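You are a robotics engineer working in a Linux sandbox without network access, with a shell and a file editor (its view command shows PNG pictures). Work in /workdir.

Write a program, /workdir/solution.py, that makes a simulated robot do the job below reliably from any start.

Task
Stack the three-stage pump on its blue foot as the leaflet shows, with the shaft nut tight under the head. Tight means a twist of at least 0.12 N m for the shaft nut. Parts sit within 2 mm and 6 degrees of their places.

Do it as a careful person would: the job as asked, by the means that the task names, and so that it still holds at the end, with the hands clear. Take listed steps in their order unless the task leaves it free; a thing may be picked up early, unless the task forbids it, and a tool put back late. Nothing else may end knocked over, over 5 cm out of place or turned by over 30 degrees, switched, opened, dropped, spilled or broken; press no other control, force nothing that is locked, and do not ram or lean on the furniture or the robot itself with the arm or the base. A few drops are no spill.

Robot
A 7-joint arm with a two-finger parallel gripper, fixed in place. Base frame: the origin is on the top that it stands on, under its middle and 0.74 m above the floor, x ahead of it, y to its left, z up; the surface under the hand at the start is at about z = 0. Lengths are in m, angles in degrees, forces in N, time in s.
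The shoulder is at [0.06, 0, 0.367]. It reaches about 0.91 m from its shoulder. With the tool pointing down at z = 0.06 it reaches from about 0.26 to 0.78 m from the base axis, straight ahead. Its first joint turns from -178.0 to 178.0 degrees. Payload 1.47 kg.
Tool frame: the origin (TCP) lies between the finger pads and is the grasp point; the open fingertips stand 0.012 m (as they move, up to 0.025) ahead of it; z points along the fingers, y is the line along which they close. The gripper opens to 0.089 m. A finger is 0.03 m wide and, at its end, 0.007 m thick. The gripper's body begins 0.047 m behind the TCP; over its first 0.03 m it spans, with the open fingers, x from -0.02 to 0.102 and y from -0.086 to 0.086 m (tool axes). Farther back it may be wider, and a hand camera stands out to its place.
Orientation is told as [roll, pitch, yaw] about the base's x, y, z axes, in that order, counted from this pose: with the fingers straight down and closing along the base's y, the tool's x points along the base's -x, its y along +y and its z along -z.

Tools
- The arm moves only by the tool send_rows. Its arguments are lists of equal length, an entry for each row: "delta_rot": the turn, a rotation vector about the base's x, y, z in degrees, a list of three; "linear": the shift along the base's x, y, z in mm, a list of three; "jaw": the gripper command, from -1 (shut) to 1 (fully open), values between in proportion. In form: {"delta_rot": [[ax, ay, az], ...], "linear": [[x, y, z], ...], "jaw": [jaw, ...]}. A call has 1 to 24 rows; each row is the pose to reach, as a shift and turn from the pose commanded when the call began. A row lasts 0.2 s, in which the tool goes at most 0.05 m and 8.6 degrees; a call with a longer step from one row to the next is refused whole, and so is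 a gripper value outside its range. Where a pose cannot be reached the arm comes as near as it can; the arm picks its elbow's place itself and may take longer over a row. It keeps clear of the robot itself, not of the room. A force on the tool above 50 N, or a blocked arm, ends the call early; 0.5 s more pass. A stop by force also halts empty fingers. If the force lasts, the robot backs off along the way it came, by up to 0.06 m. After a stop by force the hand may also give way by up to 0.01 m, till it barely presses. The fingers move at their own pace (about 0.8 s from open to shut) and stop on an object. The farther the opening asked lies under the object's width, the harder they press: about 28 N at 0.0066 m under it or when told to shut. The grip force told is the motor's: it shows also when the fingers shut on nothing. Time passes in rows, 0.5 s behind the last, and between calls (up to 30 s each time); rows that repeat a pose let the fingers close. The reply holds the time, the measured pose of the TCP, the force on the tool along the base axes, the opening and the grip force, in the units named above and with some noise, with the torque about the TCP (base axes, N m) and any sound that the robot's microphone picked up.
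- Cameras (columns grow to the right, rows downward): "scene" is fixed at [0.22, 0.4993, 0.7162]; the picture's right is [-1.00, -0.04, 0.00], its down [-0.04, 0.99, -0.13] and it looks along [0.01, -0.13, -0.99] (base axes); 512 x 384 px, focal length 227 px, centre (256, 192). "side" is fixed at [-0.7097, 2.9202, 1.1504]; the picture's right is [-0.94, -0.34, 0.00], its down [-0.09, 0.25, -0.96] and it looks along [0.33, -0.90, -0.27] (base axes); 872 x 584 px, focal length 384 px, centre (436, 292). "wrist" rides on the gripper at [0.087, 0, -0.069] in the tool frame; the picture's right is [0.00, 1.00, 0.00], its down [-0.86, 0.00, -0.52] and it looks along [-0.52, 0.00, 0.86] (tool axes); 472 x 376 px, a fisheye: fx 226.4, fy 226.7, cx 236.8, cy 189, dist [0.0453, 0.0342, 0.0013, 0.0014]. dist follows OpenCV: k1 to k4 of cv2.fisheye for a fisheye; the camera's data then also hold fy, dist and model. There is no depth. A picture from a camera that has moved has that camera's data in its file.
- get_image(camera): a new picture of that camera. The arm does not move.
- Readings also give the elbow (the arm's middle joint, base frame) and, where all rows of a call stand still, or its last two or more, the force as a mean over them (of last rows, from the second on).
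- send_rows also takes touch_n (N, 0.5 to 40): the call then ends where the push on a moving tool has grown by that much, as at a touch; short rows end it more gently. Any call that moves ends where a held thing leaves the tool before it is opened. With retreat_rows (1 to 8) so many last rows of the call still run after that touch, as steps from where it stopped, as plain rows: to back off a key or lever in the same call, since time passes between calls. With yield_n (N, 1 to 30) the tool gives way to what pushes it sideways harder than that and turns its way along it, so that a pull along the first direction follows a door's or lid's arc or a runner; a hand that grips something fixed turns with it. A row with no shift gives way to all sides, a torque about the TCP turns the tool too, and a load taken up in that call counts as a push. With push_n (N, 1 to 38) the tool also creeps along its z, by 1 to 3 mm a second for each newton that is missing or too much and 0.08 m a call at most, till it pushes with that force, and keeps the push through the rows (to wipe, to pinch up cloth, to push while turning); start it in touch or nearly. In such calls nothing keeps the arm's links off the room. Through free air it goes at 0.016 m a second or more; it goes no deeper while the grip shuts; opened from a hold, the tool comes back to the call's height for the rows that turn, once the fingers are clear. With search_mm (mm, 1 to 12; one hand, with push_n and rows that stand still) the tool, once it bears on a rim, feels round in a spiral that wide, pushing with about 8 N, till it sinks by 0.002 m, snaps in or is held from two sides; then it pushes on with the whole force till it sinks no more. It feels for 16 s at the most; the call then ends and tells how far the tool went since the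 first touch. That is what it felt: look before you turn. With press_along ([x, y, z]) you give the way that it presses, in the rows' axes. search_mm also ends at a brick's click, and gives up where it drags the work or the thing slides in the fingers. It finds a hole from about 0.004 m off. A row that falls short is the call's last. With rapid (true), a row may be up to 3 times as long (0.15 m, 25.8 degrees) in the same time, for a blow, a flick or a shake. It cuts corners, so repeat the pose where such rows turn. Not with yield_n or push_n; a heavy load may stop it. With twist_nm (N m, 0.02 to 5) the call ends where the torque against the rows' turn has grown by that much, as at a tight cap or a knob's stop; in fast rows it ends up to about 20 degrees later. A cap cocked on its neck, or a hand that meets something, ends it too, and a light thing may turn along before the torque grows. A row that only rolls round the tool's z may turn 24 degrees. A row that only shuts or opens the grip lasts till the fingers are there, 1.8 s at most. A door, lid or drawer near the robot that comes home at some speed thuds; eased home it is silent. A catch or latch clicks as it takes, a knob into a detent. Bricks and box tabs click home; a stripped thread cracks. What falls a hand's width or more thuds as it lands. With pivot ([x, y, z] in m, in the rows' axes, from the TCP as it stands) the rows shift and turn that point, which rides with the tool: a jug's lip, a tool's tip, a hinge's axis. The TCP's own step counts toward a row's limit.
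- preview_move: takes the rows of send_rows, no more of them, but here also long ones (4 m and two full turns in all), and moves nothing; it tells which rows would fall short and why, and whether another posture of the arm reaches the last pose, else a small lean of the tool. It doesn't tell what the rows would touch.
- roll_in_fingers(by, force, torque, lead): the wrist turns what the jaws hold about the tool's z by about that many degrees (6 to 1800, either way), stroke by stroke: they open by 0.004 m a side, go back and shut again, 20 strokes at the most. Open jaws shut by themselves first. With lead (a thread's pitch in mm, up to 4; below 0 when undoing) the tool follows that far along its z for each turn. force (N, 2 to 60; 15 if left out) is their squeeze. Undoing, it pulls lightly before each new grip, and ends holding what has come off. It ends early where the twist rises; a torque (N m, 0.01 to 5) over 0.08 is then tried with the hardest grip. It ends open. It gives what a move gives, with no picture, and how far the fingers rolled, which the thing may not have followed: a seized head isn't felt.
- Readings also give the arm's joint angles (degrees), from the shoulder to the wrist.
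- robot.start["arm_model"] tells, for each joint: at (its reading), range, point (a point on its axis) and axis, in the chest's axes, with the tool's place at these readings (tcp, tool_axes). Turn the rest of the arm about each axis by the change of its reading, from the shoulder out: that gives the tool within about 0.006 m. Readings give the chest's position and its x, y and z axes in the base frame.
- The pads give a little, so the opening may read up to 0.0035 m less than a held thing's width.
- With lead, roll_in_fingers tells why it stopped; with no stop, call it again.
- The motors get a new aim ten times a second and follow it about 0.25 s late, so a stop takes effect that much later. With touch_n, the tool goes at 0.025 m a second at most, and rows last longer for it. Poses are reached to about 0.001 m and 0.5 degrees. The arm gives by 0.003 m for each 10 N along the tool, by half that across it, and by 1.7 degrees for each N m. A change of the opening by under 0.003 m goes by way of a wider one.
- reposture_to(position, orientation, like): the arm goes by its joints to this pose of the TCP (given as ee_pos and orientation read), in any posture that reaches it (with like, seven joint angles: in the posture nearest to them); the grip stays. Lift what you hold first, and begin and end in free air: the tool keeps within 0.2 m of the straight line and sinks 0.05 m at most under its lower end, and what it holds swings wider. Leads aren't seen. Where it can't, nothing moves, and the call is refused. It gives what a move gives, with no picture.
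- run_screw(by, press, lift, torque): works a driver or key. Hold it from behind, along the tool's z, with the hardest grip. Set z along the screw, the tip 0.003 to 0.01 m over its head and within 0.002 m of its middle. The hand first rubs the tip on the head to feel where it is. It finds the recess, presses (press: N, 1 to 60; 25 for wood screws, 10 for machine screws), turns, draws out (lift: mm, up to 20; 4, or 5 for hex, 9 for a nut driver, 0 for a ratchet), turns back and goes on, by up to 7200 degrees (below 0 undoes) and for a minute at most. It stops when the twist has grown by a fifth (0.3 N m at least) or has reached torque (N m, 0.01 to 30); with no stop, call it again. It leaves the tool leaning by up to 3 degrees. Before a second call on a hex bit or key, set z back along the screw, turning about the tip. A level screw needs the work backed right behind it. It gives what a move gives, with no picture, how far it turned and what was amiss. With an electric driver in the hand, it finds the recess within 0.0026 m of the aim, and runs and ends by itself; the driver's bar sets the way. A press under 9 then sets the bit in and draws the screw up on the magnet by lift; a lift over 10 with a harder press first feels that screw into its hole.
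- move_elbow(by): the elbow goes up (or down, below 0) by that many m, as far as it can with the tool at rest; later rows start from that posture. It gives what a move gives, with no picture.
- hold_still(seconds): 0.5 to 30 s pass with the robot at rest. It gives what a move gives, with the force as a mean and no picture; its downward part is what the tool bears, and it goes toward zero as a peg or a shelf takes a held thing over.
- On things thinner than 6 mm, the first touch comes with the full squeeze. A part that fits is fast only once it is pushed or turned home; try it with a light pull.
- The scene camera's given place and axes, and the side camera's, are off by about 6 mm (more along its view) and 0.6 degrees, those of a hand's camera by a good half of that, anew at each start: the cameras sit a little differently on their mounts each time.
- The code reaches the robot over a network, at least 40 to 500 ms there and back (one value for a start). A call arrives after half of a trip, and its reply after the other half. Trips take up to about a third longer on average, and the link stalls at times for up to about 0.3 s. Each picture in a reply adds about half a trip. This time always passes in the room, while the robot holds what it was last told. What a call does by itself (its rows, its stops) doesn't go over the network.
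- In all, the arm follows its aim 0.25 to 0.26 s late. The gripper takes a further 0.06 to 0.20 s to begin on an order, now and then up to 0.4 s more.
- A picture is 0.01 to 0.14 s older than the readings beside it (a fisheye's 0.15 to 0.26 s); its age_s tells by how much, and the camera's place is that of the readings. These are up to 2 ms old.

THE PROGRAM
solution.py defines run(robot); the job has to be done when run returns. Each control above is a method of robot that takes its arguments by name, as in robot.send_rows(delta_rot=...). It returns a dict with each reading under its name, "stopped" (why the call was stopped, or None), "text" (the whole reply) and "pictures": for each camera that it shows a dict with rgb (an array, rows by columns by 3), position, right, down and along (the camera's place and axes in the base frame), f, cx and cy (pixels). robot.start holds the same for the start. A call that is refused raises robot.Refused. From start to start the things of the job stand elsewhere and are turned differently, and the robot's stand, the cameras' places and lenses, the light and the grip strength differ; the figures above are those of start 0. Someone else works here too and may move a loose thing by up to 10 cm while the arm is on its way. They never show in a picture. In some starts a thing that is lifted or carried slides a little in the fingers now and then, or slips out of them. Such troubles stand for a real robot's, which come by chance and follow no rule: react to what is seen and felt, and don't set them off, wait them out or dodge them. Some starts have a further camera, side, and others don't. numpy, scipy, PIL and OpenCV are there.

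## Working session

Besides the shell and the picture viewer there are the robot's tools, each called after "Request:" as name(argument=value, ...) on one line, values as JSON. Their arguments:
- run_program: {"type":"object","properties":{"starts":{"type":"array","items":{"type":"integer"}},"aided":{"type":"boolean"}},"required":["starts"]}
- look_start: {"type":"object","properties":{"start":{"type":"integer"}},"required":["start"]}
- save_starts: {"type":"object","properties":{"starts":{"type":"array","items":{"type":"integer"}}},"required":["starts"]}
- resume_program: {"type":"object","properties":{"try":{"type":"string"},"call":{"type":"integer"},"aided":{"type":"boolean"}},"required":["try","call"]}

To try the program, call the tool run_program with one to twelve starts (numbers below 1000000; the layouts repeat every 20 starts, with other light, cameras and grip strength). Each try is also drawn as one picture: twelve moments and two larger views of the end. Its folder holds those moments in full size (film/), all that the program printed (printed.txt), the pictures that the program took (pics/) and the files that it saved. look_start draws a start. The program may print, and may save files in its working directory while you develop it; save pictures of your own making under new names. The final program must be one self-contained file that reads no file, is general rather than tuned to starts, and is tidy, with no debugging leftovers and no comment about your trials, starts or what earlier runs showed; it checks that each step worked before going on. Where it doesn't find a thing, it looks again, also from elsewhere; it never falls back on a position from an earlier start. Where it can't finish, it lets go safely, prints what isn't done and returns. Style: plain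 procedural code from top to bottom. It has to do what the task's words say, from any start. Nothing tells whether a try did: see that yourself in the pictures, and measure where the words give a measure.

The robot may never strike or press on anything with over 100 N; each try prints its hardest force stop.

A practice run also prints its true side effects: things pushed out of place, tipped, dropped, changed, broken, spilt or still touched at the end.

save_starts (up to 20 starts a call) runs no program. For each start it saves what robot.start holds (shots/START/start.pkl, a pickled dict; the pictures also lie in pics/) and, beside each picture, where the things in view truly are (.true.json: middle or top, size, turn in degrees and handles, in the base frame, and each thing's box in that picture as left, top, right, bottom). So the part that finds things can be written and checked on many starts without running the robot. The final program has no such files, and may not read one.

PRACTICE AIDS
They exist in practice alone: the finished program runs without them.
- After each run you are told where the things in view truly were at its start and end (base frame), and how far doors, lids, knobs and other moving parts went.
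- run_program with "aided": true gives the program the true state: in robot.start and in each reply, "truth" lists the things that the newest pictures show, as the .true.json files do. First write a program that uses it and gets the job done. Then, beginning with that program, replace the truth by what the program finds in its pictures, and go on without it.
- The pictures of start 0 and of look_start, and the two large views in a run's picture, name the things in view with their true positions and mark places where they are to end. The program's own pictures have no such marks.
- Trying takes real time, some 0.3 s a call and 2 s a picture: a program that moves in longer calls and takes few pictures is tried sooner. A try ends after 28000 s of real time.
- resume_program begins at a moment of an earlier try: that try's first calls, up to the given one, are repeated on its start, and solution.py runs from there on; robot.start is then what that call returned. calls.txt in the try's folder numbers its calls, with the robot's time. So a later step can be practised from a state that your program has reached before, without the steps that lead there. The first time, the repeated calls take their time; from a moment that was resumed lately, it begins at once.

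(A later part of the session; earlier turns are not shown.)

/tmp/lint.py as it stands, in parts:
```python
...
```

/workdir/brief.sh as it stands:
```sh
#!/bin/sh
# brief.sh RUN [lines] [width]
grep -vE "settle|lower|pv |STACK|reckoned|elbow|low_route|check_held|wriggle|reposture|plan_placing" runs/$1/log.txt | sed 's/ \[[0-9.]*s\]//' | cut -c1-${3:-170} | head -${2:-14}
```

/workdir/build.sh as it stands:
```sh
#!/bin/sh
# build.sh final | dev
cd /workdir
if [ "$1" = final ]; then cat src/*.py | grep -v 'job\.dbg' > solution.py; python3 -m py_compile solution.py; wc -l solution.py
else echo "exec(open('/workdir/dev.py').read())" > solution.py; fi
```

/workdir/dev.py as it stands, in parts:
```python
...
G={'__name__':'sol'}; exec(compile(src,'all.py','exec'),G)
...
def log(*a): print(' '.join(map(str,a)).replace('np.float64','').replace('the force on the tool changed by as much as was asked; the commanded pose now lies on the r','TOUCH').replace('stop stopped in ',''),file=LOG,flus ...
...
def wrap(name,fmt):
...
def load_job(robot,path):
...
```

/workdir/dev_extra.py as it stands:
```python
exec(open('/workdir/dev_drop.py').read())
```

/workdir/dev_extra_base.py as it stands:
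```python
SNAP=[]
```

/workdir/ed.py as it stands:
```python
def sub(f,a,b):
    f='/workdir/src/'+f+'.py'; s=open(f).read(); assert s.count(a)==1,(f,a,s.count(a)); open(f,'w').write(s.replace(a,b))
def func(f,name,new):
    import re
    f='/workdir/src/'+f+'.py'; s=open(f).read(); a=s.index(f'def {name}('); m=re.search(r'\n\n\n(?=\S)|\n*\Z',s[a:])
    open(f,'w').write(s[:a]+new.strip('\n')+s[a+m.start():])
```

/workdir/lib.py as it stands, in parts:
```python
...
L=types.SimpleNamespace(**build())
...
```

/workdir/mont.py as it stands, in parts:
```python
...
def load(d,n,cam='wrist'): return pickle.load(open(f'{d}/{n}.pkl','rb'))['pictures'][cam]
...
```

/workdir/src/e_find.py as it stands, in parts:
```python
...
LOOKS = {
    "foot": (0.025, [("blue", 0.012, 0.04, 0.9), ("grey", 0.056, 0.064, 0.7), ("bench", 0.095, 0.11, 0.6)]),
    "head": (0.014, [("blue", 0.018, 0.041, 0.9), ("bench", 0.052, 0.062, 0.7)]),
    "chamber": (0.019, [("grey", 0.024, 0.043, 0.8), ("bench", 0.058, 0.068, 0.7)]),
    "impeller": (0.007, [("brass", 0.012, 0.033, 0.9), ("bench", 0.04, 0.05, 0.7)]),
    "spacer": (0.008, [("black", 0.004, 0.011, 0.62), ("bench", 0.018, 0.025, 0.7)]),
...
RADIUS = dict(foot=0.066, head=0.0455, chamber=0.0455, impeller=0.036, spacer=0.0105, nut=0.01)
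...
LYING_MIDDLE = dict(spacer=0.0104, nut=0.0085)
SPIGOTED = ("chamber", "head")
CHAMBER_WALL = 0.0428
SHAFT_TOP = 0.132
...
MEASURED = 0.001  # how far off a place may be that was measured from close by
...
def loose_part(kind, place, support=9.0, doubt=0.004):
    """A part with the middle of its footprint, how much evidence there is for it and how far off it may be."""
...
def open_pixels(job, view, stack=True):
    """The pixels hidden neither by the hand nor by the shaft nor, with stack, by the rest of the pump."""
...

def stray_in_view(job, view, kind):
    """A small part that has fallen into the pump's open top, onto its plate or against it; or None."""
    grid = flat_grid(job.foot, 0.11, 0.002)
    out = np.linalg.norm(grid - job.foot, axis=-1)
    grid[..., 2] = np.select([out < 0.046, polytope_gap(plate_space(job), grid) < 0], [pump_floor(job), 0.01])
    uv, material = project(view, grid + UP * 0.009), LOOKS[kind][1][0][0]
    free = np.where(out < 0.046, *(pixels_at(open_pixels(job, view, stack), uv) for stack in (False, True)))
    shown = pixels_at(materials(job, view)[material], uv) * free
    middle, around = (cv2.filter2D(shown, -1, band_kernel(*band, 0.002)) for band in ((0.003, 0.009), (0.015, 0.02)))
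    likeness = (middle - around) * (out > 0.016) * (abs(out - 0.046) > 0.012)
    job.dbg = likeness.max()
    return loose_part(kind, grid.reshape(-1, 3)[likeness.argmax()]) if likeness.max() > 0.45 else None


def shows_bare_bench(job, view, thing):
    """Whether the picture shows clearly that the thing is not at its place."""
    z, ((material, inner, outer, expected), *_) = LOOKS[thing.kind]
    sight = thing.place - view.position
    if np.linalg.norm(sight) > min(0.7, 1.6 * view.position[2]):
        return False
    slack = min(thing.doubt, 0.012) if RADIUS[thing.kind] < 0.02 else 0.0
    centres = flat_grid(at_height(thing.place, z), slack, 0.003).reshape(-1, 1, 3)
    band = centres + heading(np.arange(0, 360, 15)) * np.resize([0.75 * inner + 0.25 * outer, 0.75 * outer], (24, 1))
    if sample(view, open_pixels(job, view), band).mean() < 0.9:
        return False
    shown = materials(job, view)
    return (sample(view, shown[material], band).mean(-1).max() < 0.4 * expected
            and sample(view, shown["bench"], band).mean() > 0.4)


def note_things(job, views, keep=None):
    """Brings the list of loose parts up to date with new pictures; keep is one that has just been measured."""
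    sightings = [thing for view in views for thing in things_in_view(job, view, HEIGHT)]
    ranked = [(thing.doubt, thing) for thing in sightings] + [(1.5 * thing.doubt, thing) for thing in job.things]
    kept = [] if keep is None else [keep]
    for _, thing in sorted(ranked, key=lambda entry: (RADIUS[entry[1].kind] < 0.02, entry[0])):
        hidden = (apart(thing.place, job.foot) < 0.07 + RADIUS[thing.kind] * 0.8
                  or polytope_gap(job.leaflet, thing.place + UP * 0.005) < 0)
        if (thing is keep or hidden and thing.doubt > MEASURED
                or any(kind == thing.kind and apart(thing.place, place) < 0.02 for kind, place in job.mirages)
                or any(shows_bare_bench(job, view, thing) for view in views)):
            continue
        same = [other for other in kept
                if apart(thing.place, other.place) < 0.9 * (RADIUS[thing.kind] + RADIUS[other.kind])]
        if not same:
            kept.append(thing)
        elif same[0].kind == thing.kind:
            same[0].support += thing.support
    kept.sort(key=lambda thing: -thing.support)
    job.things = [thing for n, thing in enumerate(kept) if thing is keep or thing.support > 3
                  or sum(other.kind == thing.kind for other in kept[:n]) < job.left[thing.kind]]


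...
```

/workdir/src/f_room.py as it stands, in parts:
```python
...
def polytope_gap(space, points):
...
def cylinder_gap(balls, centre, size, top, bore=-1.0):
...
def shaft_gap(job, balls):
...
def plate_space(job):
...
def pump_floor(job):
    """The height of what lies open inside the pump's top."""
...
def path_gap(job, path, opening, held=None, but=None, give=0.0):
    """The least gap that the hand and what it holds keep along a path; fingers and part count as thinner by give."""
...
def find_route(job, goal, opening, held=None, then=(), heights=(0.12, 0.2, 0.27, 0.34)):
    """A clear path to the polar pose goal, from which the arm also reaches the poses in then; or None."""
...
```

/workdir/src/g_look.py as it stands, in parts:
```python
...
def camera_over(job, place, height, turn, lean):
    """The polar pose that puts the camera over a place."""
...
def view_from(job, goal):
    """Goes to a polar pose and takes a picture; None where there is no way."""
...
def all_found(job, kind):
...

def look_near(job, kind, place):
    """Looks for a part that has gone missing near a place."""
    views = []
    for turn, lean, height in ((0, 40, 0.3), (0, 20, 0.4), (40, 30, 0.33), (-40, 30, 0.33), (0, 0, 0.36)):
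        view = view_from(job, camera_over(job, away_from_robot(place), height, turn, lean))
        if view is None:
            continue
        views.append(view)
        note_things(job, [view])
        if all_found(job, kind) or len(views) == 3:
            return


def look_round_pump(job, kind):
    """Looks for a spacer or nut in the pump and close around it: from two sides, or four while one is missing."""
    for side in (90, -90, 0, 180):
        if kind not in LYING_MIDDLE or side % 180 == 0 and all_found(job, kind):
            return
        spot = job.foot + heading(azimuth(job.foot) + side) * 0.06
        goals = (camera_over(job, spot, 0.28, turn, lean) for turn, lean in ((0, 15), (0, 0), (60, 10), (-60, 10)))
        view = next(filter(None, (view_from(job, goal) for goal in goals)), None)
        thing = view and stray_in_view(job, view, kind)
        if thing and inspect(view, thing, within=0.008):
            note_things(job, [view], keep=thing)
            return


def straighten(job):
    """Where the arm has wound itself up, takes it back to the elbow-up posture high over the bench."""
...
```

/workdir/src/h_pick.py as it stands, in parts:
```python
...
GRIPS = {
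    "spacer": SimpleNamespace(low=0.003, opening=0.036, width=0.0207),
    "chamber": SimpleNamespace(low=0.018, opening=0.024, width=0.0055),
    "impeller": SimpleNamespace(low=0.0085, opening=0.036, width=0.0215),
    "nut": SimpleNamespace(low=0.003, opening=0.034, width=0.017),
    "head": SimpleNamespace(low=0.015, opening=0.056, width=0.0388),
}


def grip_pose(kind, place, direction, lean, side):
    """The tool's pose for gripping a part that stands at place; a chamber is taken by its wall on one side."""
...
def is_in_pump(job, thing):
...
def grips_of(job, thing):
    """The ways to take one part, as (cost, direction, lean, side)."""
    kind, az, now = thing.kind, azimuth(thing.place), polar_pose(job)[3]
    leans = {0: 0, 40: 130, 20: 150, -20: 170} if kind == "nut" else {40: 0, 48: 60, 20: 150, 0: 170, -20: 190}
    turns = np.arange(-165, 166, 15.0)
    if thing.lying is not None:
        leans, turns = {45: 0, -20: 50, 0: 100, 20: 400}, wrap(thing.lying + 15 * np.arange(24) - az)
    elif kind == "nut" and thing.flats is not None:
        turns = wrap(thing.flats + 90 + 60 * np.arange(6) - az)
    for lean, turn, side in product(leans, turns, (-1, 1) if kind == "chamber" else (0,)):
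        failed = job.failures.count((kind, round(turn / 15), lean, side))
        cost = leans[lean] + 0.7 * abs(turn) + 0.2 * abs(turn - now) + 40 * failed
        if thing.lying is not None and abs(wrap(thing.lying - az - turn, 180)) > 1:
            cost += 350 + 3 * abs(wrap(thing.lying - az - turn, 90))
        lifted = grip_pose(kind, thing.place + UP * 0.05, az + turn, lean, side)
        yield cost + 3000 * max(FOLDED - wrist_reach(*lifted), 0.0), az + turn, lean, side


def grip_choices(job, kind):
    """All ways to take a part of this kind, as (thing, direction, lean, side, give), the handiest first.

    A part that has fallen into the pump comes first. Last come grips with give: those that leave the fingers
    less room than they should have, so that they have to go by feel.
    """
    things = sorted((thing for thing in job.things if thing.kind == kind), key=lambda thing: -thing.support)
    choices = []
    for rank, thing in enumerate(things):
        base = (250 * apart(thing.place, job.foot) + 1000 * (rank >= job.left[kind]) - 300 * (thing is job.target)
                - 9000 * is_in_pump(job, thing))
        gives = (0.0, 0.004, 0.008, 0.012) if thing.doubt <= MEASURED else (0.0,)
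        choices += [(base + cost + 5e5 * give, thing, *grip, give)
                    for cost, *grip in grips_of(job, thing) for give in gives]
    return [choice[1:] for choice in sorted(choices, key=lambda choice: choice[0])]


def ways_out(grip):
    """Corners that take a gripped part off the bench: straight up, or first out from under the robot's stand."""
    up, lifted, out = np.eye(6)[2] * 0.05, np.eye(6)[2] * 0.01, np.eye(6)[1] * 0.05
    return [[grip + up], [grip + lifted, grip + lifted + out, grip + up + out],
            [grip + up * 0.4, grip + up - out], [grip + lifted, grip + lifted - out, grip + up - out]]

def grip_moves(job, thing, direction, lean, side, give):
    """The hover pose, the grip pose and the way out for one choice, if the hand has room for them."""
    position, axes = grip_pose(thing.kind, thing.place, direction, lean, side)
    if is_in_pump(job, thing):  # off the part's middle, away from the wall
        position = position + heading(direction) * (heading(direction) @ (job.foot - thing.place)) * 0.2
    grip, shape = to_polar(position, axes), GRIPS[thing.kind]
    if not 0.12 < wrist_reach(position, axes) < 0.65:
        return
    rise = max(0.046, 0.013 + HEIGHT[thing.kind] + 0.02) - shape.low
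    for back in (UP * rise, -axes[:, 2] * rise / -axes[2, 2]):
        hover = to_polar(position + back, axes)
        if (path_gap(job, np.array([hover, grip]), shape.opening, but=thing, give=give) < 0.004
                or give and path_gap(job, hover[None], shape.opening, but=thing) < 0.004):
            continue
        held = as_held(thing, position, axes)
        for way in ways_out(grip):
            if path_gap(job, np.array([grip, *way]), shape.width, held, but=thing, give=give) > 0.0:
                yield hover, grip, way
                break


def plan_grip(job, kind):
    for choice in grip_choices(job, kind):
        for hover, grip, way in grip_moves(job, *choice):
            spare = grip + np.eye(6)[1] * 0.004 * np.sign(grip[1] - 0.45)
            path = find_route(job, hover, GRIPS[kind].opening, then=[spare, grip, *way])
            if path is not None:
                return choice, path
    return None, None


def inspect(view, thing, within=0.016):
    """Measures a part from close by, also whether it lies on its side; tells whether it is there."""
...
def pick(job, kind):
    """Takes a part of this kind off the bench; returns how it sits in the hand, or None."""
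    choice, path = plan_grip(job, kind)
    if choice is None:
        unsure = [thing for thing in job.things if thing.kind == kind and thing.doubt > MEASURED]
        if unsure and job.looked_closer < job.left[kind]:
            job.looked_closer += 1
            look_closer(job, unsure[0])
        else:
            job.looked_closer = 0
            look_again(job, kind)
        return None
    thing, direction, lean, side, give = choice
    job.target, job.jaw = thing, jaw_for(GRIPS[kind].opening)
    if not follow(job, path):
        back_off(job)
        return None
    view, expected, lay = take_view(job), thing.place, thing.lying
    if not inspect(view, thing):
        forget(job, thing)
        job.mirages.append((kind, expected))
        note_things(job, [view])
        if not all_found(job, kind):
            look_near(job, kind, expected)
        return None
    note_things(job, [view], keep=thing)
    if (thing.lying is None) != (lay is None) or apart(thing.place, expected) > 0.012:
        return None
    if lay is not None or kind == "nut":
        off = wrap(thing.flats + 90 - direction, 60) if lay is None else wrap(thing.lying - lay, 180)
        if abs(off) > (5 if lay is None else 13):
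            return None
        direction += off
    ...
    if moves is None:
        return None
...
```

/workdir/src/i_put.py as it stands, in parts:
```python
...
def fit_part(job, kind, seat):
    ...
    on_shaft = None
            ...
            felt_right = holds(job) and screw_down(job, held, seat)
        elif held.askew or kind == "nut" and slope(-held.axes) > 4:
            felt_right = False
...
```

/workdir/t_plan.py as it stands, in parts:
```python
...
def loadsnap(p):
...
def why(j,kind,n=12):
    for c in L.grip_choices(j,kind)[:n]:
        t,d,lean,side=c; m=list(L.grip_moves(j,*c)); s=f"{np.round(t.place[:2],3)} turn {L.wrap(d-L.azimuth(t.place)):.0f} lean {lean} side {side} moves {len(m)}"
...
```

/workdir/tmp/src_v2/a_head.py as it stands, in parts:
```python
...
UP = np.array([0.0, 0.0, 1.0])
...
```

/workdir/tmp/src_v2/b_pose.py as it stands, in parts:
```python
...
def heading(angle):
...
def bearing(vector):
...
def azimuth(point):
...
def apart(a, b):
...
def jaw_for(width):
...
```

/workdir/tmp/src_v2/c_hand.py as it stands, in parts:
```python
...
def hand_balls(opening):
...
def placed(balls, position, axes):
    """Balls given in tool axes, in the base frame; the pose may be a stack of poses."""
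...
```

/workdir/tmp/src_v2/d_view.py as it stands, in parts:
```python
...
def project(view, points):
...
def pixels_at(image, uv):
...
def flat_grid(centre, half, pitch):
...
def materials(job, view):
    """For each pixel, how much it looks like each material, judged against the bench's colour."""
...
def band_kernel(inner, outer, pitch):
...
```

```bash
cd /workdir && cp -r src tmp/src_v3a && PYTHONPATH=/workdir python3 - <<'E'
from ed import *
func('e_find','stray_in_view','''
def stray_in_view(job, view, kind):
    """A small part that has fallen into the pump's open top, onto its plate or against it; or None."""
    grid = flat_grid(job.foot, 0.11, 0.002)
    out, off_plate = np.linalg.norm(grid - job.foot, axis=-1), polytope_gap(plate_space(job), grid)
    possible = (out > 0.016) & (abs(out - 0.046) > 0.012)
    if kind == "nut":  # the plate's screws look like it
        possible &= (out < 0.046) | (off_plate > 0.008)
    for thing in job.things:
        possible &= np.linalg.norm(grid - thing.place, axis=-1) > RADIUS[thing.kind] + 0.005
    grid[..., 2] = np.select([out < 0.046, off_plate < 0], [pump_floor(job), 0.01])
    uv, material = project(view, grid + UP * 0.009), LOOKS[kind][1][0][0]
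    free = np.where(out < 0.046, *(pixels_at(open_pixels(job, view, stack), uv) for stack in (False, True)))
    shown = pixels_at(materials(job, view)[material], uv) * free
    middle, around = (cv2.filter2D(shown, -1, band_kernel(*band, 0.002)) for band in ((0.003, 0.009), (0.015, 0.02)))
    likeness = (middle - around) * possible
    job.dbg = likeness.max()
    return loose_part(kind, grid.reshape(-1, 3)[likeness.argmax()]) if likeness.max() > 0.55 else None
''')
sub('e_find','''    for thing in job.things:
        possible &= np.linalg.norm(grid - thing.place, axis=-1) > RADIUS[thing.kind] + 0.005
''','''    for thing in job.things:
        if thing.kind not in SMALL:
            possible &= np.linalg.norm(grid - thing.place, axis=-1) > RADIUS[thing.kind] + 0.005
''')
sub('e_find','SPIGOTED = ("chamber", "head")\n','SMALL = ("spacer", "nut")\nSPIGOTED = ("chamber", "head")\n')
sub('e_find','if RADIUS[thing.kind] < 0.02 else 0.0','if thing.kind in SMALL else 0.0')
sub('e_find','(RADIUS[entry[1].kind] < 0.02, entry[0])','(entry[1].kind in SMALL, entry[0])')
sub('e_find','''        same = [other for other in kept
                if apart(thing.place, other.place) < 0.9 * (RADIUS[thing.kind] + RADIUS[other.kind])]
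''','''        same = [other for other in kept if (thing.kind in SMALL or other.kind not in SMALL)
                and apart(thing.place, other.place) < 0.9 * (RADIUS[thing.kind] + RADIUS[other.kind])]
''')
func('g_look','look_round_pump','''
def look_round_pump(job, kind):
    """While a spacer or nut is missing, looks for it in the pump and close around it."""
    for side in (90, -90, 0, 180):
        if kind not in SMALL or all_found(job, kind):
            return
        spot = job.foot + heading(azimuth(job.foot) + side) * 0.06
        goals = (camera_over(job, spot, 0.28, turn, lean) for turn, lean in ((0, 15), (0, 0), (60, 10), (-60, 10)))
        view = next(filter(None, (view_from(job, goal) for goal in goals)), None)
        if view is not None:
            note_things(job, [view])
            thing = stray_in_view(job, view, kind)
            if thing is not None and inspect(view, thing, within=0.008):
                note_things(job, [view], keep=thing)
''')
func('h_pick','grip_choices','''
def grip_choices(job, kind):
    """All ways to get at a part of this kind, as (thing, direction, lean, side, give), the handiest first.

    A part that has fallen into the pump comes first. Late come the grips that move a neighbour out of the way, and
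    those with give, which leave the fingers less room than they should have, so that they have to go by feel.
    """
    things = sorted((thing for thing in job.things if thing.kind == kind), key=lambda thing: -thing.support)
    choices = []
    for rank, thing in enumerate(things):
        base = (250 * apart(thing.place, job.foot) + 1000 * (rank >= job.left[kind]) - 300 * (thing is job.target)
                - 9000 * is_in_pump(job, thing))
        measured = thing.doubt <= MEASURED
        for (cost, failed, *grip), give in product(grips_of(job, thing), GIVES if measured else [0.0]):
            choices.append((base + cost + 5e5 * give + failed * (1000 if give else 40), thing, *grip, give))
        for other in job.things:
            gap = apart(thing.place, other.place) - RADIUS[kind] - RADIUS[other.kind]
            if measured and other.kind != kind and gap < 0.035 and not is_in_pump(job, thing):
                choices += [(base + cost + 1200 + failed * 40, other, *grip, 0.0)
                            for cost, failed, *grip in grips_of(job, other)]
    return [choice[1:] for choice in sorted(choices, key=lambda choice: choice[0])]
''')
sub('h_pick','"""The ways to take one part, as (cost, direction, lean, side)."""','"""The ways to take one part, as (cost, how often it has failed, direction, lean, side)."""')
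sub('h_pick','0.2 * abs(turn - now) + 40 * failed','0.2 * abs(turn - now)')
sub('h_pick','0.0), az + turn, lean, side','0.0), failed, az + turn, lean, side')
sub('h_pick','''width=0.0388),
}
''','''width=0.0388),
}
GIVES = [0.0, 0.002, 0.004, 0.007, 0.012]
''')
sub('h_pick','path = find_route(job, hover, GRIPS[kind].opening, then=[spare, grip, *way])','path = find_route(job, hover, GRIPS[choice[0].kind].opening, then=[spare, grip, *way])')
sub('h_pick','''    thing, direction, lean, side, give = choice
    job.target, job.jaw = thing, jaw_for(GRIPS[kind].opening)
''','''    thing, direction, lean, side, give = choice
    kind = thing.kind
    job.target, job.jaw = thing, jaw_for(GRIPS[kind].opening)
''')
sub('h_pick','"""Takes a part of this kind off the bench; returns how it sits in the hand, or None."""','"""Takes up a part of this kind, or one that is in its way; returns how it sits in the hand, or None."""')
sub('i_put','elif held.askew or kind == "nut"','elif held.askew or held.kind != kind or kind == "nut"')
sub('i_put','''            look_near(job, kind, place)
            if apart(place, job.foot) < 0.15:
                look_round_pump(job, kind)
''','''            look_near(job, held.kind, place)
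            if apart(place, job.foot) < 0.15:
                look_round_pump(job, held.kind)
''')
E
cat > dev_resume.py <<'E'
# development only: goes on from a snapshot named in tmp/resume.txt ("path steps")
exec(open('/workdir/dev_extra_base.py').read())
def RUN(robot):
    for line in open('/workdir/tmp/resume.txt').read().strip().split('\n'):
        path,count=line.split(); j=load_job(robot,'/workdir/runs/'+path)
        if np.linalg.norm(np.array(pickle.load(open('/workdir/runs/'+path,'rb'))[0].reading['ee_pos'])-robot.start['ee_pos'])<0.002: break
    log('RESUME',path)
    steps=G['STEPS'][11-sum(j.left.values()):][:int(count)]; kind=steps[0][0]
    try:
        if 'drop' in path:
            place=G['pose'](j)[0]; G['set_opening'](j,0.034); G['shift'](j,G['UP']*0.03,step=0.008)
            j.mirages=[]; G['look_near'](j,kind,place); G['look_round_pump'](j,kind)
        for kind,seat in steps:
            G['fit_part'](j,kind,seat); j.left[kind]-=1; j.stack_top=max(j.stack_top,seat+G['HEIGHT'][kind])
    except G['GiveUp'] as e: print('GIVEUP',e); G['leave_safely'](j)
E
cat > tmp/resume.txt <<'E'
054_start554/snap_drop1.pkl 1
054_start547/snap_drop2.pkl 1
054_start540/snap_noplan.pkl 1
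E
cp dev_resume.py dev_extra.py; ./build.sh final; python3 /tmp/lint.py; ./build.sh dev
for s in 554 547 540; do grep SNAP runs/054_start$s/log.txt; done; sed -n 225,229p runs/054_start554/calls.txt | cut -c1-150
python3 - <<'E'
import sys,pickle; sys.path.insert(0,'/workdir')
from t_plan import *
import time
for p,place,ly in (('runs/054_start554/snap_drop1.pkl',[0.4834,-0.169,0.0462],66.),('runs/054_start547/snap_drop2.pkl',[0.2604,-0.4927,0.0462],102.)):
    j=loadsnap(p); t=L.loose_part('spacer',np.array(place),doubt=0.001); t.lying=ly; j.things.append(t); t0=time.time(); n=0
    print(p,L.bearing(t.place-j.foot),L.apart(t.place,j.foot),L.azimuth(j.foot))
    for c in L.grip_choices(j,'spacer'):
        if c[0] is t and list(L.grip_moves(j,*c)):
            print('  dir',round(L.wrap(c[1])),'turn',round(L.wrap(c[1]-L.azimuth(t.place))),c[2:],round(time.time()-t0,1)); n+=1
            if n==8: break
E
```

```text
1596 solution.py
long []
[]
SNAP drop1 call 227
SNAP drop1 call 68
SNAP drop2 call 226
SNAP drop1 call 69
SNAP noplan call 320
225 408.4 s hold_still
226 410.5 s send_rows
227 410.9 s get_image
228 413.3 s send_rows
229 415.5 s send_rows
runs/054_start554/snap_drop1.pkl -60.768233464033436 0.027718640523105215 -19.459111690381757
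  dir -54 turn -32 (45, 0, 0.004) 0.3
  dir -69 turn -47 (45, 0, 0.004) 0.3
  dir -54 turn -32 (45, 0, 0.007) 0.5
  dir -54 turn -32 (-20, 0, 0.007) 0.5
  dir -69 turn -47 (45, 0, 0.007) 0.5
  dir -69 turn -47 (-20, 0, 0.007) 0.5
  dir 126 turn 148 (20, 0, 0.007) 0.6
  dir 111 turn 133 (20, 0, 0.007) 0.6
runs/054_start547/snap_drop2.pkl -110.56949602047405 0.029571900536857192 -65.61528361620965
  dir -108 turn -40 (45, 0, 0.004) 0.3
  dir -108 turn -40 (45, 0, 0.007) 0.5
  dir -108 turn -40 (-20, 0, 0.007) 0.6
  dir 72 turn 140 (20, 0, 0.007) 0.7
  dir -78 turn -10 (-20, 0, 0.012) 0.7
  dir 12 turn 80 (45, 0, 0.012) 0.7
  dir -3 turn 65 (45, 0, 0.012) 0.7
  dir -93 turn -25 (-20, 0, 0.012) 0.7
```

```bash
cd /workdir && python3 - <<'E'
import sys,pickle; sys.path.insert(0,'/workdir')
from t_plan import *
j=loadsnap('runs/054_start554/snap_drop1.pkl')
for top in (0.033,0.066,0.098):
  j.stack_top=top; fl=L.pump_floor(j)
  print('top',top,'floor',fl)
  for lean in (0,8,12,20,-8,-12,-20):
    row=[]
    for op in (0.031,0.036):
      for r0 in (0.024,0.021,0.018,0.015):
        place=j.foot+L.heading(-60.)*r0+L.UP*fl
        d=120. if lean>=0 else -60.
        pos,ax=L.grip_pose('spacer',place,d,lean,0)
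        b=L.placed(L.hand_balls(op),pos,ax); big=b[b[:,3]>0.01]
        wall=L.cylinder_gap(b,j.foot,0.048,top,bore=L.CHAMBER_WALL)
        row.append(f"{wall*1000:5.1f}/{L.shaft_gap(j,big)*1000:4.0f}")
    # where the pad's outer edge is at the spacer's middle height, relative to the aim
    pos,ax=L.grip_pose('spacer',np.zeros(3),0.,lean,0); s=-1 if lean>=0 else 1
    e=[pos+ax[:,0]*x for x in (-0.015,0.015)]; e=[p+ax[:,2]*(0.0104-p[2])/ax[2,2] for p in e]
    print('  lean',lean,' '.join(row),'pad',[round(p[0]*1000) for p in e])
E
```

```text
top 0.033 floor 0.023
  lean 0  -1.0/  -3   1.6/  -6   4.1/  -8   6.6/ -11  -2.3/  -3   0.2/  -6   2.7/  -8   5.1/ -11 pad [-15, 15]
  lean 8   0.7/   7   3.3/   4   5.8/   1   8.2/  -2  -0.6/   7   1.9/   4   4.3/   1   6.6/  -2 pad [-13, 17]
  lean 12   1.5/  12   4.1/   9   6.5/   6   8.8/   3   0.1/  12   2.6/   9   4.9/   6   7.2/   3 pad [-13, 18]
  lean 20   2.9/  16   5.0/  18   7.1/  16   9.3/  13   1.5/  16   3.9/  18   5.9/  16   7.9/  13 pad [-11, 21]
  lean -8   0.7/  -2   3.3/  -2   5.8/  -2   8.2/  -2  -0.6/  -2   1.9/  -2   4.3/  -2   6.6/  -2 pad [-17, 13]
  lean -12   1.5/   0   4.1/   0   6.5/   0   8.8/   0   0.1/   0   2.6/   0   4.9/   0   7.2/   0 pad [-18, 13]
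  lean -20   2.9/   6   5.0/   5   7.1/   4   9.3/   4   1.5/   6   3.9/   5   5.9/   4   7.9/   4 pad [-21, 11]
top 0.066 floor 0.046200000000000005
  lean 0  -2.4/  -1  -0.4/  -3   1.6/  -6   3.7/  -8  -3.0/  -1  -1.5/  -3   0.3/  -6   2.2/  -8 pad [-15, 15]
  lean 8  -1.9/   9  -0.2/   6   1.8/   3   3.8/   1  -2.4/   9  -1.1/   6   0.5/   3   2.3/   1 pad [-13, 17]
  lean 12  -1.9/  13  -0.2/  11   1.8/   8   3.8/   5  -2.3/  13  -1.1/  11   0.5/   8   2.3/   5 pad [-13, 18]
  lean 20  -2.0/  23  -0.4/  20   1.5/  17   3.4/  14  -2.3/  23  -1.3/  20   0.2/  17   2.0/  14 pad [-11, 21]
  lean -8  -1.9/   9  -0.2/   6   1.8/   3   3.8/   1  -2.4/   9  -1.1/   6   0.5/   3   2.3/   1 pad [-17, 13]
  lean -12  -1.9/  13  -0.2/  11   1.8/   8   3.8/   5  -2.3/  13  -1.1/  11   0.5/   8   2.3/   5 pad [-18, 13]
  lean -20  -2.0/  23  -0.4/  20   1.5/  17   3.4/  14  -2.3/  23  -1.3/  20   0.2/  17   2.0/  14 pad [-21, 11]
top 0.098 floor 0.0782
  lean 0  -2.4/  17  -0.4/  16   1.6/  14   3.7/  13  -3.0/  19  -1.5/  18   0.3/  16   2.2/  15 pad [-15, 15]
  lean 8  -1.9/  20  -0.2/  18   1.8/  17   3.8/  15  -2.4/  22  -1.1/  20   0.5/  19   2.3/  17 pad [-13, 17]
  lean 12  -1.9/  22  -0.2/  20   1.8/  18   3.8/  16  -2.3/  24  -1.1/  22   0.5/  20   2.3/  19 pad [-13, 18]
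  lean 20  -2.0/  26  -0.4/  24   1.5/  21   3.4/  20  -2.3/  28  -1.3/  25   0.2/  23   2.0/  22 pad [-11, 21]
  lean -8  -1.9/  20  -0.2/  18   1.8/  17   3.8/  15  -2.4/  22  -1.1/  20   0.5/  19   2.3/  17 pad [-17, 13]
  lean -12  -1.9/  22  -0.2/  20   1.8/  18   3.8/  16  -2.3/  24  -1.1/  22   0.5/  20   2.3/  19 pad [-18, 13]
  lean -20  -2.0/  26  -0.4/  24   1.5/  21   3.4/  20  -2.3/  28  -1.3/  25   0.2/  23   2.0/  22 pad [-21, 11]
```

```bash
cd /workdir && PYTHONPATH=/workdir python3 - <<'E'
from ed import *
sub('h_pick','''    if thing.lying is not None:
        leans, turns = {45''','''    if is_in_pump(job, thing):  # the fingers only fit in if they close along the wall
        leans, turns = {12: 0, -12: 0, 20: 50, -20: 50}, wrap(bearing(job.foot - thing.place) + np.r_[0, 180] - az)
    elif thing.lying is not None:
        leans, turns = {45''')
sub('h_pick','''    if is_in_pump(job, thing):  # off the part's middle, away from the wall
        position = position + heading(direction) * (heading(direction) @ (job.foot - thing.place)) * 0.2
''','''    if is_in_pump(job, thing):  # off the part's middle, the farther from the wall the higher that is
        room = 0.028 - (job.stack_top - pump_floor(job)) / 2
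        position = position + heading(bearing(job.foot - thing.place)) * max(apart(thing.place, job.foot) - room, 0)
''')
sub('h_pick','''    if lay is not None or kind == "nut":''','''    if (lay is not None or kind == "nut") and not is_in_pump(job, thing):''')
sub('h_pick','"spacer": SimpleNamespace(low=0.003, opening=0.036','"spacer": SimpleNamespace(low=0.003, opening=0.033')
E
./build.sh final; python3 /tmp/lint.py; ./build.sh dev
python3 - <<'E'
import sys,pickle; sys.path.insert(0,'/workdir')
from t_plan import *
import time
for p,place,ly in (('runs/054_start554/snap_drop1.pkl',[0.4834,-0.169,0.0462],66.),('runs/054_start547/snap_drop2.pkl',[0.2604,-0.4927,0.0462],102.)):
    j=loadsnap(p); t=L.loose_part('spacer',np.array(place),doubt=0.001); t.lying=ly; j.things.append(t); t0=time.time(); n=0
    print(p,L.bearing(t.place-j.foot),L.apart(t.place,j.foot),L.azimuth(j.foot))
    for c in L.grip_choices(j,'spacer'):
        if c[0] is t and list(L.grip_moves(j,*c)):
            print('  dir',round(L.wrap(c[1])),'turn',round(L.wrap(c[1]-L.azimuth(t.place))),c[2:],round(time.time()-t0,1)); n+=1
            if n==8: break
E
```

```text
1599 solution.py
long []
[]
runs/054_start554/snap_drop1.pkl -60.768233464033436 0.027718640523105215 -19.459111690381757
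  dir -61 turn -39 (-12, 0, 0.004) 0.0
  dir -61 turn -39 (-20, 0, 0.004) 0.0
  dir 119 turn 141 (12, 0, 0.004) 0.0
  dir 119 turn 141 (20, 0, 0.004) 0.0
  dir -61 turn -39 (-12, 0, 0.007) 0.1
  dir -61 turn -39 (-20, 0, 0.007) 0.1
  dir 119 turn 141 (12, 0, 0.007) 0.1
  dir 119 turn 141 (20, 0, 0.007) 0.1
runs/054_start547/snap_drop2.pkl -110.56949602047405 0.029571900536857192 -65.61528361620965
  dir -111 turn -43 (-12, 0, 0.004) 0.0
  dir -111 turn -43 (-20, 0, 0.004) 0.0
  dir 69 turn 137 (12, 0, 0.004) 0.0
  dir 69 turn 137 (20, 0, 0.004) 0.0
  dir -111 turn -43 (-12, 0, 0.007) 0.0
  dir -111 turn -43 (-20, 0, 0.007) 0.1
  dir 69 turn 137 (12, 0, 0.007) 0.1
  dir 69 turn 137 (20, 0, 0.007) 0.1
```

Request:
resume_program(try="054_start554", call=227, aided=true)

```text
start 554: the program ran to its end; ended at 577 s after 96 calls; force stops 0; side effects: none; picture: runs/055_start554/film.png
truly, at the start (base frame, m): shaft spacer middle [0.193, -0.192, 0.008], turned -83.0 degrees; stage chamber middle [0.465, 0.018, 0.019], turned 75.0 degrees; stage impeller middle [0.606, -0.083, 0.008], turned -114.0 degrees; shaft spacer middle [0.347, -0.101, 0.008], turned 129.0 degrees; stage chamber middle [0.193, 0.103, 0.019], turned 162.0 degrees; stage impeller middle [0.765, -0.362, 0.008], turned -45.0 degrees; shaft spacer middle [0.306, -0.225, 0.008], turned -133.0 degrees; stage chamber middle [0.242, -0.046, 0.019], turned -15.0 degrees; stage impeller middle [0.747, -0.189, 0.008], turned 106.0 degrees; pump head middle [0.652, -0.435, 0.019], turned -13.0 degrees; shaft nut middle [0.553, -0.393, 0.008], turned 22.0 degrees; leaflet middle [0.651, 0.107, 0.133], turned -46.0 degrees
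truly, at the end (base frame, m): stage chamber middle [0.47, -0.145, 0.047], turned 74.0 degrees; stage impeller middle [0.47, -0.145, 0.047], turned -106.0 degrees; stage chamber middle [0.193, 0.103, 0.019], turned 162.0 degrees; stage impeller middle [0.765, -0.362, 0.008], turned -45.0 degrees; shaft spacer middle [0.47, -0.146, 0.063], turned 152.0 degrees; stage chamber middle [0.242, -0.046, 0.019], turned -15.0 degrees; stage impeller middle [0.747, -0.189, 0.008], turned 106.0 degrees; pump head middle [0.652, -0.435, 0.019], turned -13.0 degrees; shaft nut middle [0.553, -0.393, 0.008], turned 22.0 degrees; leaflet middle [0.651, 0.107, 0.133], turned -46.0 degrees
calls 323 previews 13
```

```bash
cd /workdir; ls runs | tail -3; ./brief.sh 055_start554 40 190
```

```text
054_start557
054_start559
055_start554
RESUME 054_start554/snap_drop1.pkl
#248 t440 look_near [('spa', 0.194, -0.191, 9.8), ('spa', 0.048, -0.117, 0.4), ([0.193, -0.192, 0.008], 0), ([0.484, -0.169, 0.056], 90)]
#253 t446 stray_in_view ([14.0, -28.0, 46.2], 0.69)
#253 t446 inspect (True, 'spacer', [0.34, 0.74], (72.0), [483.4, -170.0, 46.2], None, 'TRUE [484.0, -169.0, 56.0] yaw 158.0 tilt 90')
#258 t455 plan_grip ('spacer', [483.4, -170.0], 'r', (0.46), 'turn', -40, (-12, 0, 0.004), 10)
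#261 t460 inspect (True, 'spacer', [0.26, 0.67], (66.0), [484.0, -170.3, 46.2], None, 'TRUE [484.0, -169.0, 56.0] yaw 158.0 tilt 90')
#267 t471 pick off [15.8, 0.0, 27.3] centre [483.5, -170.5, 105.1] tiltvec [0.0, 0.6] flats 0.1 w 0.0251
    #270 row 19: TOUCH [] [551.3, -276.2, 30.2] [0.3, -0.3, -0.5] 0.0248
#272 t483 set_down (True, [])
#273 t483 plan_grip ('spacer', [553.6, -285.0], 'r', (0.57), 'turn', 0, (40, 0, 0.0), 12)
#276 t488 inspect (True, 'spacer', [0.25, 0.78], (60.0), [553.7, -284.0, 0.0], None, 'TRUE [554.0, -284.0, 10.0] yaw 149.0 tilt 90')
#276 t488 pick None
#277 t488 plan_grip ('spacer', [553.7, -284.0], 'r', (0.57), 'turn', 90, (45, 0, 0.0), 21)
    #278 LOWELBOW send_rows [0.0759, -0.2947, 0.343] [-96.7, 92.0, 74.5, 89.8, -45.1, 62.6, -84.7]
#281 t499 inspect (True, 'spacer', [0.21, 0.7], (60.0), [553.9, -284.3, 0.0], None, 'TRUE [554.0, -284.0, 10.0] yaw 149.0 tilt 90')
#288 t511 pick off [-4.7, 0.0, 32.1] centre [555.6, -280.4, 58.7] tiltvec [-25.7, -45.1] flats 0.1 w 0.0203
    #291 row 19: TOUCH [] [568.5, -281.1, 28.8] [0.0, 0.2, 1.2] 0.0203
#293 t524 set_down (True, [])
#294 t524 plan_grip ('spacer', [553.6, -285.0], 'r', (0.57), 'turn', 0, (40, 0, 0.0), 13)
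#297 t530 inspect (True, 'spacer', [0.5, 0.36], None, [555.5, -284.4, 0.0], None, 'TRUE [556.0, -285.0, 8.0] yaw 139.0 tilt 0')
#304 t542 pick off [-14.4, 0.0, 28.3] centre [554.6, -284.9, 59.5] tiltvec [-0.1, -0.5] flats 0.1 w 0.0202
    #314 row 10: TOUCH [] [461.7, -143.0, 86.3] [0.3, 1.0, 0.8] 0.0202
#314 t561 slide_on (True, [0.055, (-19.459)])
#315 t563 put_on (True, [0.055])
#323 t576 seen_on_shaft (True, 'spacer', True, [0.72, 0.0], [0.0, 0.0, 0.0], 0, [([0.1, -1.2, 0.0], 0, 152.0)])
#323 t576 fit_part (False, ['spacer', 0.055])
```

Request:
resume_program(try="054_start547", call=226, aided=true)

```text
start 547: the program ran to its end; ended at 614 s after 153 calls; force stops 0; side effects: none; picture: runs/056_start547/film.png
truly, at the start (base frame, m): shaft spacer middle [0.319, -0.732, 0.008], turned -177.0 degrees; stage chamber middle [0.172, -0.64, 0.019], turned 174.0 degrees; stage impeller middle [0.302, -0.109, 0.008], turned -145.0 degrees; shaft spacer middle [0.132, -0.466, 0.008], turned 77.0 degrees; stage chamber middle [0.205, -0.785, 0.019], turned 176.0 degrees; stage impeller middle [0.141, -0.219, 0.008], turned -178.0 degrees; shaft spacer middle [0.273, -0.333, 0.008], turned -11.0 degrees; stage chamber middle [0.338, -0.617, 0.019], turned 85.0 degrees; stage impeller middle [0.422, -0.38, 0.008], turned -59.0 degrees; pump head middle [0.437, -0.115, 0.019], turned -113.0 degrees; shaft nut middle [0.37, -0.273, 0.008], turned -159.0 degrees
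truly, at the end (base frame, m): shaft spacer middle [0.27, -0.465, 0.063], turned -180.0 degrees; stage chamber middle [0.172, -0.64, 0.019], turned 174.0 degrees; stage impeller middle [0.302, -0.109, 0.008], turned -145.0 degrees; stage chamber middle [0.205, -0.785, 0.019], turned 176.0 degrees; stage impeller middle [0.141, -0.219, 0.008], turned -178.0 degrees; shaft spacer middle [0.271, -0.465, 0.079], turned 49.0 degrees; stage chamber middle [0.271, -0.465, 0.047], turned 84.0 degrees; stage impeller middle [0.27, -0.465, 0.047], turned -91.0 degrees; pump head middle [0.437, -0.115, 0.019], turned -113.0 degrees; shaft nut middle [0.37, -0.273, 0.008], turned -159.0 degrees; leaflet middle [-0.021, -0.453, 0.133], turned 94.0 degrees
calls 379 previews 23
```

Request:
resume_program(try="054_start540", call=320, aided=true)

```text
start 540: the program ran to its end; ended at 1169 s after 451 calls; force stops 0; side effects: none; picture: runs/057_start540/film.png
truly, at the start (base frame, m): shaft spacer middle [0.441, 0.343, 0.008], turned -147.0 degrees; stage chamber middle [0.149, 0.392, 0.019], turned -137.0 degrees; stage impeller middle [0.484, 0.272, 0.008], turned 98.0 degrees; shaft spacer middle [0.348, 0.634, 0.008], turned 90.0 degrees; stage chamber middle [0.475, 0.578, 0.019], turned 128.0 degrees; stage impeller middle [0.278, -0.054, 0.008], turned -73.0 degrees; shaft spacer middle [0.404, 0.4, 0.008], turned 31.0 degrees; stage chamber middle [0.31, 0.408, 0.019], turned -153.0 degrees; stage impeller middle [0.457, 0.152, 0.008], turned -159.0 degrees; pump head middle [0.192, 0.127, 0.019], turned 67.0 degrees; shaft nut middle [0.362, -0.077, 0.008], turned -78.0 degrees; leaflet middle [0.648, 0.286, 0.133], turned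 -92.0 degrees
truly, at the end (base frame, m): stage chamber middle [0.149, 0.392, 0.019], turned -137.0 degrees; stage impeller middle [0.33, 0.265, 0.047], turned 150.0 degrees; stage chamber middle [0.475, 0.578, 0.019], turned 128.0 degrees; stage impeller middle [0.278, -0.054, 0.008], turned -73.0 degrees; stage chamber middle [0.309, 0.408, 0.019], turned -153.0 degrees; stage impeller middle [0.432, 0.072, 0.008], turned -158.0 degrees; pump head middle [0.192, 0.127, 0.019], turned 67.0 degrees
GIVEUP the spacer could not be put on
calls 771 previews 21
```

```bash
cd /workdir; ./brief.sh 056_start547 36 180; echo; ./brief.sh 057_start540 36 180
```

```text
RESUME 054_start547/snap_drop2.pkl
#240 t357 look_near [('spa', 0.275, -0.151, 0.3), ([0.27, -0.465, 0.063], 0), ([0.275, -0.147, 0.01], 90)]
#244 t361 stray_in_view (None, 0.37)
#248 t365 stray_in_view (None, 0.36)
#252 t369 stray_in_view (None, 0.39)
#256 t372 stray_in_view (None, 0.37)
#256 t372 plan_grip None
SNAP noplan call 256
#260 t377 inspect (True, 'spacer', [0.28, 0.88], (144.0), [276.4, -147.7, 0.0], None, 'TRUE [275.0, -147.0, 10.0] yaw 57.0 tilt 90')
#260 t377 look_closer [('hea', 0.435, -0.118, 18.5), ('nut', 0.37, -0.275, 17.2), ('cha', 0.168, -0.645, 15.3), ('cha', 0.193, -0.789, 10.6), ('imp', 0.143, -0.218, 8.0), ('imp', 0
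#260 t377 pick None
#261 t377 plan_grip ('spacer', [305.2, -108.7], 'r', (0.27), 'turn', -75, (40, 0, 0.0), 24)
#264 t386 inspect (True, 'impeller', [0.59], None, [303.5, -107.9, 0.0], (34.7), 'TRUE [302.0, -109.0, 8.0] yaw -145.0 tilt 0')
#264 t386 pick None
#265 t386 plan_grip ('spacer', [276.4, -147.7], 'r', (0.26), 'turn', 88, (45, 0, 0.002), 35)
#270 t401 inspect (True, 'spacer', [0.26, 0.86], (144.0), [275.3, -147.4, 0.0], None, 'TRUE [275.0, -147.0, 10.0] yaw 57.0 tilt 90')
#277 t412 pick off [-17.0, 0.0, 27.8] centre [275.6, -146.6, 58.3] tiltvec [0.5, -0.3] flats 59.7 w 0.016
    #280 row 19: TOUCH [] [437.2, -273.2, 31.6] [-1.0, -0.5, -0.2] 0.016
#282 t424 set_down (True, [])
#283 t424 plan_grip ('spacer', [445.0, -269.6], 'r', (0.47), 'turn', 0, (40, 0, 0.0), 10)
#286 t429 inspect (True, 'spacer', [0.24, 0.83], (96.0), [445.1, -271.8, 0.0], None, 'TRUE [445.0, -272.0, 10.0] yaw 9.0 tilt 90')
#286 t429 pick None
#287 t429 plan_grip ('spacer', [445.1, -271.8], 'r', (0.47), 'turn', -49, (45, 0, 0.0), 11)
#290 t434 inspect (True, 'spacer', [0.24, 0.78], (102.0), [445.1, -271.5, 0.0], None, 'TRUE [445.0, -272.0, 10.0] yaw 9.0 tilt 90')
#296 t445 pick off [-4.7, 0.0, 32.0] centre [445.6, -275.2, 58.4] tiltvec [-10.6, 50.7] flats 42.0 w 0.021
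    #299 row 19: TOUCH [] [448.6, -284.6, 29.0] [-0.5, -0.3, 0.8] 0.021
#301 t457 set_down (True, [])
#305 t462 plan_grip ('spacer', [445.0, -269.6], 'r', (0.47), 'turn', 0, (40, 0, 0.0), 11)
#308 t466 inspect (False, 'spacer', [0.07, 0.16], None, [445.0, -269.6, 0.0], None, 'TRUE [490.0, -210.0, 8.0] yaw 88.0 tilt 0')
#316 t475 look_near [('spa', 0.49, -0.211, 3.0), ('spa', 0.209, -0.61, 0.6), ([0.27, -0.465, 0.063], 0), ([0.49, -0.21, 0.008], 0)]
#316 t475 pick None
#317 t475 plan_grip ('spacer', [489.6, -210.5], 'r', (0.48), 'turn', 0, (40, 0, 0.0), 9)
#320 t480 inspect (True, 'spacer', [0.56, 0.39], None, [490.0, -210.3, 0.0], None, 'TRUE [490.0, -210.0, 8.0] yaw 88.0 tilt 0')
#327 t491 pick off [-14.9, 0.0, 28.8] centre [490.5, -211.5, 57.6] tiltvec [0.1, 0.0] flats 59.5 w 0.0207
    #335 row 14: TOUCH [] [268.6, -457.3, 145.9] [-0.6, 2.2, 0.3] 0.0207
    #337 row 7: TOUCHo [] [267.9, -458.0, 102.6] [-1.5, 2.2, 1.5] 0.0207

RESUME 054_start540/snap_noplan.pkl
#320 t489 plan_grip None
SNAP noplan call 320
#351 t534 look_again [('cha', 0.301, 0.408, 14.5), ('hea', 0.196, 0.127, 11.4), ('spa', 0.311, 0.355, 10.3), ('nut', 0.363, -0.081, 8.2), ('imp', 0.28, -0.051, 7.4), ('spa', 0.383,
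#351 t534 pick None
#355 t544 plan_grip ('spacer', [383.2, 590.2], 'r', (0.67), 'turn', 0, (40, 0, 0.0), 38)
#359 t555 inspect (True, 'spacer', [0.26, 0.82], (90.0), [383.1, 588.6, 0.0], None, 'TRUE [383.0, 589.0, 11.0] yaw -2.0 tilt 90')
#359 t555 pick None
#360 t555 plan_grip ('spacer', [383.1, 588.6], 'r', (0.67), 'turn', 29, (45, 0, 0.0), 4)
#363 t560 inspect (True, 'spacer', [0.29, 0.83], (90.0), [383.0, 588.5, 0.0], None, 'TRUE [383.0, 589.0, 11.0] yaw -2.0 tilt 90')
#369 t570 pick off [-4.9, 0.0, 32.4] centre [383.7, 592.7, 59.2] tiltvec [0.2, -52.0] flats 30.0 w 0.0209
    #372 LOWELBOW send_rows [0.2331, 0.228, 0.4354] [47.2, 68.5, 35.7, 68.7, -43.5, 75.2, -4.5]
    #372 row 19: TOUCH [] [298.9, 532.3, 29.0] [-0.9, -0.2, -0.3] 0.0209
    #373 LOWELBOW send_rows [0.2354, 0.2323, 0.436] [47.1, 68.3, 35.7, 69.1, -43.5, 75.0, -4.5]
#374 t583 set_down (True, [])
#378 t590 plan_grip ('spacer', [300.9, 516.6], 'r', (0.57), 'turn', 0, (40, 0, 0.0), 12)
#381 t594 inspect (True, 'spacer', [0.64, 0.45], None, [299.8, 519.3, 0.0], None, '')
#388 t605 pick off [-15.3, 0.0, 29.6] centre [299.5, 519.2, 56.6] tiltvec [0.6, -0.4] flats 0.1 w 0.021
#398 t622 slide_on (True, [0.087, (-0.511)])
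#399 t623 put_on (True, [0.087])
#405 t634 seen_on_shaft (False, 'spacer', False, [-0.02, 0.0], [0.0, 0.0, 40.0], 0, [])
#409 t638 look_near [('spa', 0.311, 0.355, 10.5), ([0.311, 0.354, 0.011], 90), ([0.331, 0.265, 0.063], 180), ([0.33, 0.265, 0.031], 0)]
#412 t643 plan_grip None
#439 t678 look_again [('cha', 0.301, 0.408, 19.6), ('hea', 0.196, 0.128, 16.8), ('nut', 0.36, -0.077, 15.7), ('imp', 0.278, -0.053, 12.2), ('spa', 0.311, 0.355, 10.8), ('cha', 0.14
#439 t678 pick None
#443 t687 plan_grip None
#464 t718 look_again [('cha', 0.301, 0.408, 23.1), ('hea', 0.196, 0.131, 17.8), ('nut', 0.361, -0.077, 17.5), ('cha', 0.149, 0.391, 14.4), ('imp', 0.279, -0.056, 12.9), ('spa', 0.3
#464 t718 pick None
#467 t727 plan_grip None
#497 t768 look_again [('cha', 0.301, 0.408, 23.9), ('hea', 0.196, 0.131, 17.8), ('nut', 0.361, -0.077, 17.5), ('cha', 0.149, 0.391, 14.4), ('imp', 0.279, -0.056, 12.9), ('cha', 0.4
#497 t768 pick None
#502 t780 plan_grip None
#530 t816 look_again [('cha', 0.301, 0.408, 28.3), ('cha', 0.148, 0.388, 25.0), ('nut', 0.361, -0.078, 24.1), ('hea', 0.196, 0.128, 21.8), ('imp', 0.279, -0.055, 17.3), ('imp', 0.4
#530 t816 pick None
#533 t825 plan_grip None
#554 t856 look_again [('cha', 0.301, 0.408, 31.5), ('cha', 0.151, 0.391, 28.8), ('nut', 0.36, -0.076, 25.1), ('hea', 0.195, 0.13, 22.8), ('imp', 0.279, -0.054, 18.0), ('imp', 0.432
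```

```bash
cd /workdir && PYTHONPATH=/workdir python3 - <<'E'
from ed import *
sub('h_pick','''        for way in ways_out(grip):
            if path_gap(job, np.array([grip, *way]), shape.width, held, but=thing, give=give) > 0.0:
''','''        at_rest = path_gap(job, grip[None], shape.width, held, but=thing)  # the part may touch a neighbour
        for way in ways_out(grip):
            if path_gap(job, np.array([grip, *way]), shape.width, held, but=thing) > min(at_rest - 0.002, 0.0):
''')
E
./build.sh final; python3 /tmp/lint.py
python3 - <<'E'
import sys,pickle; sys.path.insert(0,'/workdir')
from t_plan import *
import time
for p in ('runs/054_start540/snap_noplan.pkl','runs/056_start547/snap_noplan.pkl'):
    j=loadsnap(p); t0=time.time(); n=0
    print(p,[(t.kind,np.round(t.place[:2],3).tolist(),round(t.doubt,3)) for t in j.things])
    for c in L.grip_choices(j,'spacer'):
        if list(L.grip_moves(j,*c)):
            print('  ',c[0].kind,'turn',round(L.wrap(c[1]-L.azimuth(c[0].place))),c[2:],round(time.time()-t0,1)); n+=1
            if n==4: break
    t0=time.time(); c,path=L.plan_grip(j,'spacer'); print(c and (c[0].kind,c[1:]),round(time.time()-t0,1))
E
cp dev_extra_base.py dev_extra.py; ./build.sh dev
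```

```text
1600 solution.py
long []
[]
runs/054_start540/snap_noplan.pkl [('chamber', [0.301, 0.408], np.float64(0.003)), ('head', [0.196, 0.127], np.float64(0.005)), ('spacer', [0.311, 0.355], 0.001), ('nut', [0.363, -0.081], np.float64(0.009)), ('impeller', [0.28, -0.051], np.float64(0.006))]
   chamber turn 0 (40, -1, 0.0) 0.2
   chamber turn -15 (40, -1, 0.0) 0.2
   chamber turn 15 (40, -1, 0.0) 0.2
   chamber turn -30 (40, -1, 0.0) 0.2
('chamber', (np.float64(59.42901079870048), 40, -1, 0.0)) 0.1
runs/056_start547/snap_noplan.pkl [('nut', [0.372, -0.273], np.float64(0.006)), ('chamber', [0.168, -0.645], np.float64(0.005)), ('chamber', [0.193, -0.789], np.float64(0.004)), ('head', [0.434, -0.121], np.float64(0.007)), ('impeller', [0.142, -0.221], np.float64(0.005)), ('impeller', [0.303, -0.111], np.float64(0.008)), ('spacer', [0.275, -0.151], np.float64(0.011))]
None 0.2
```

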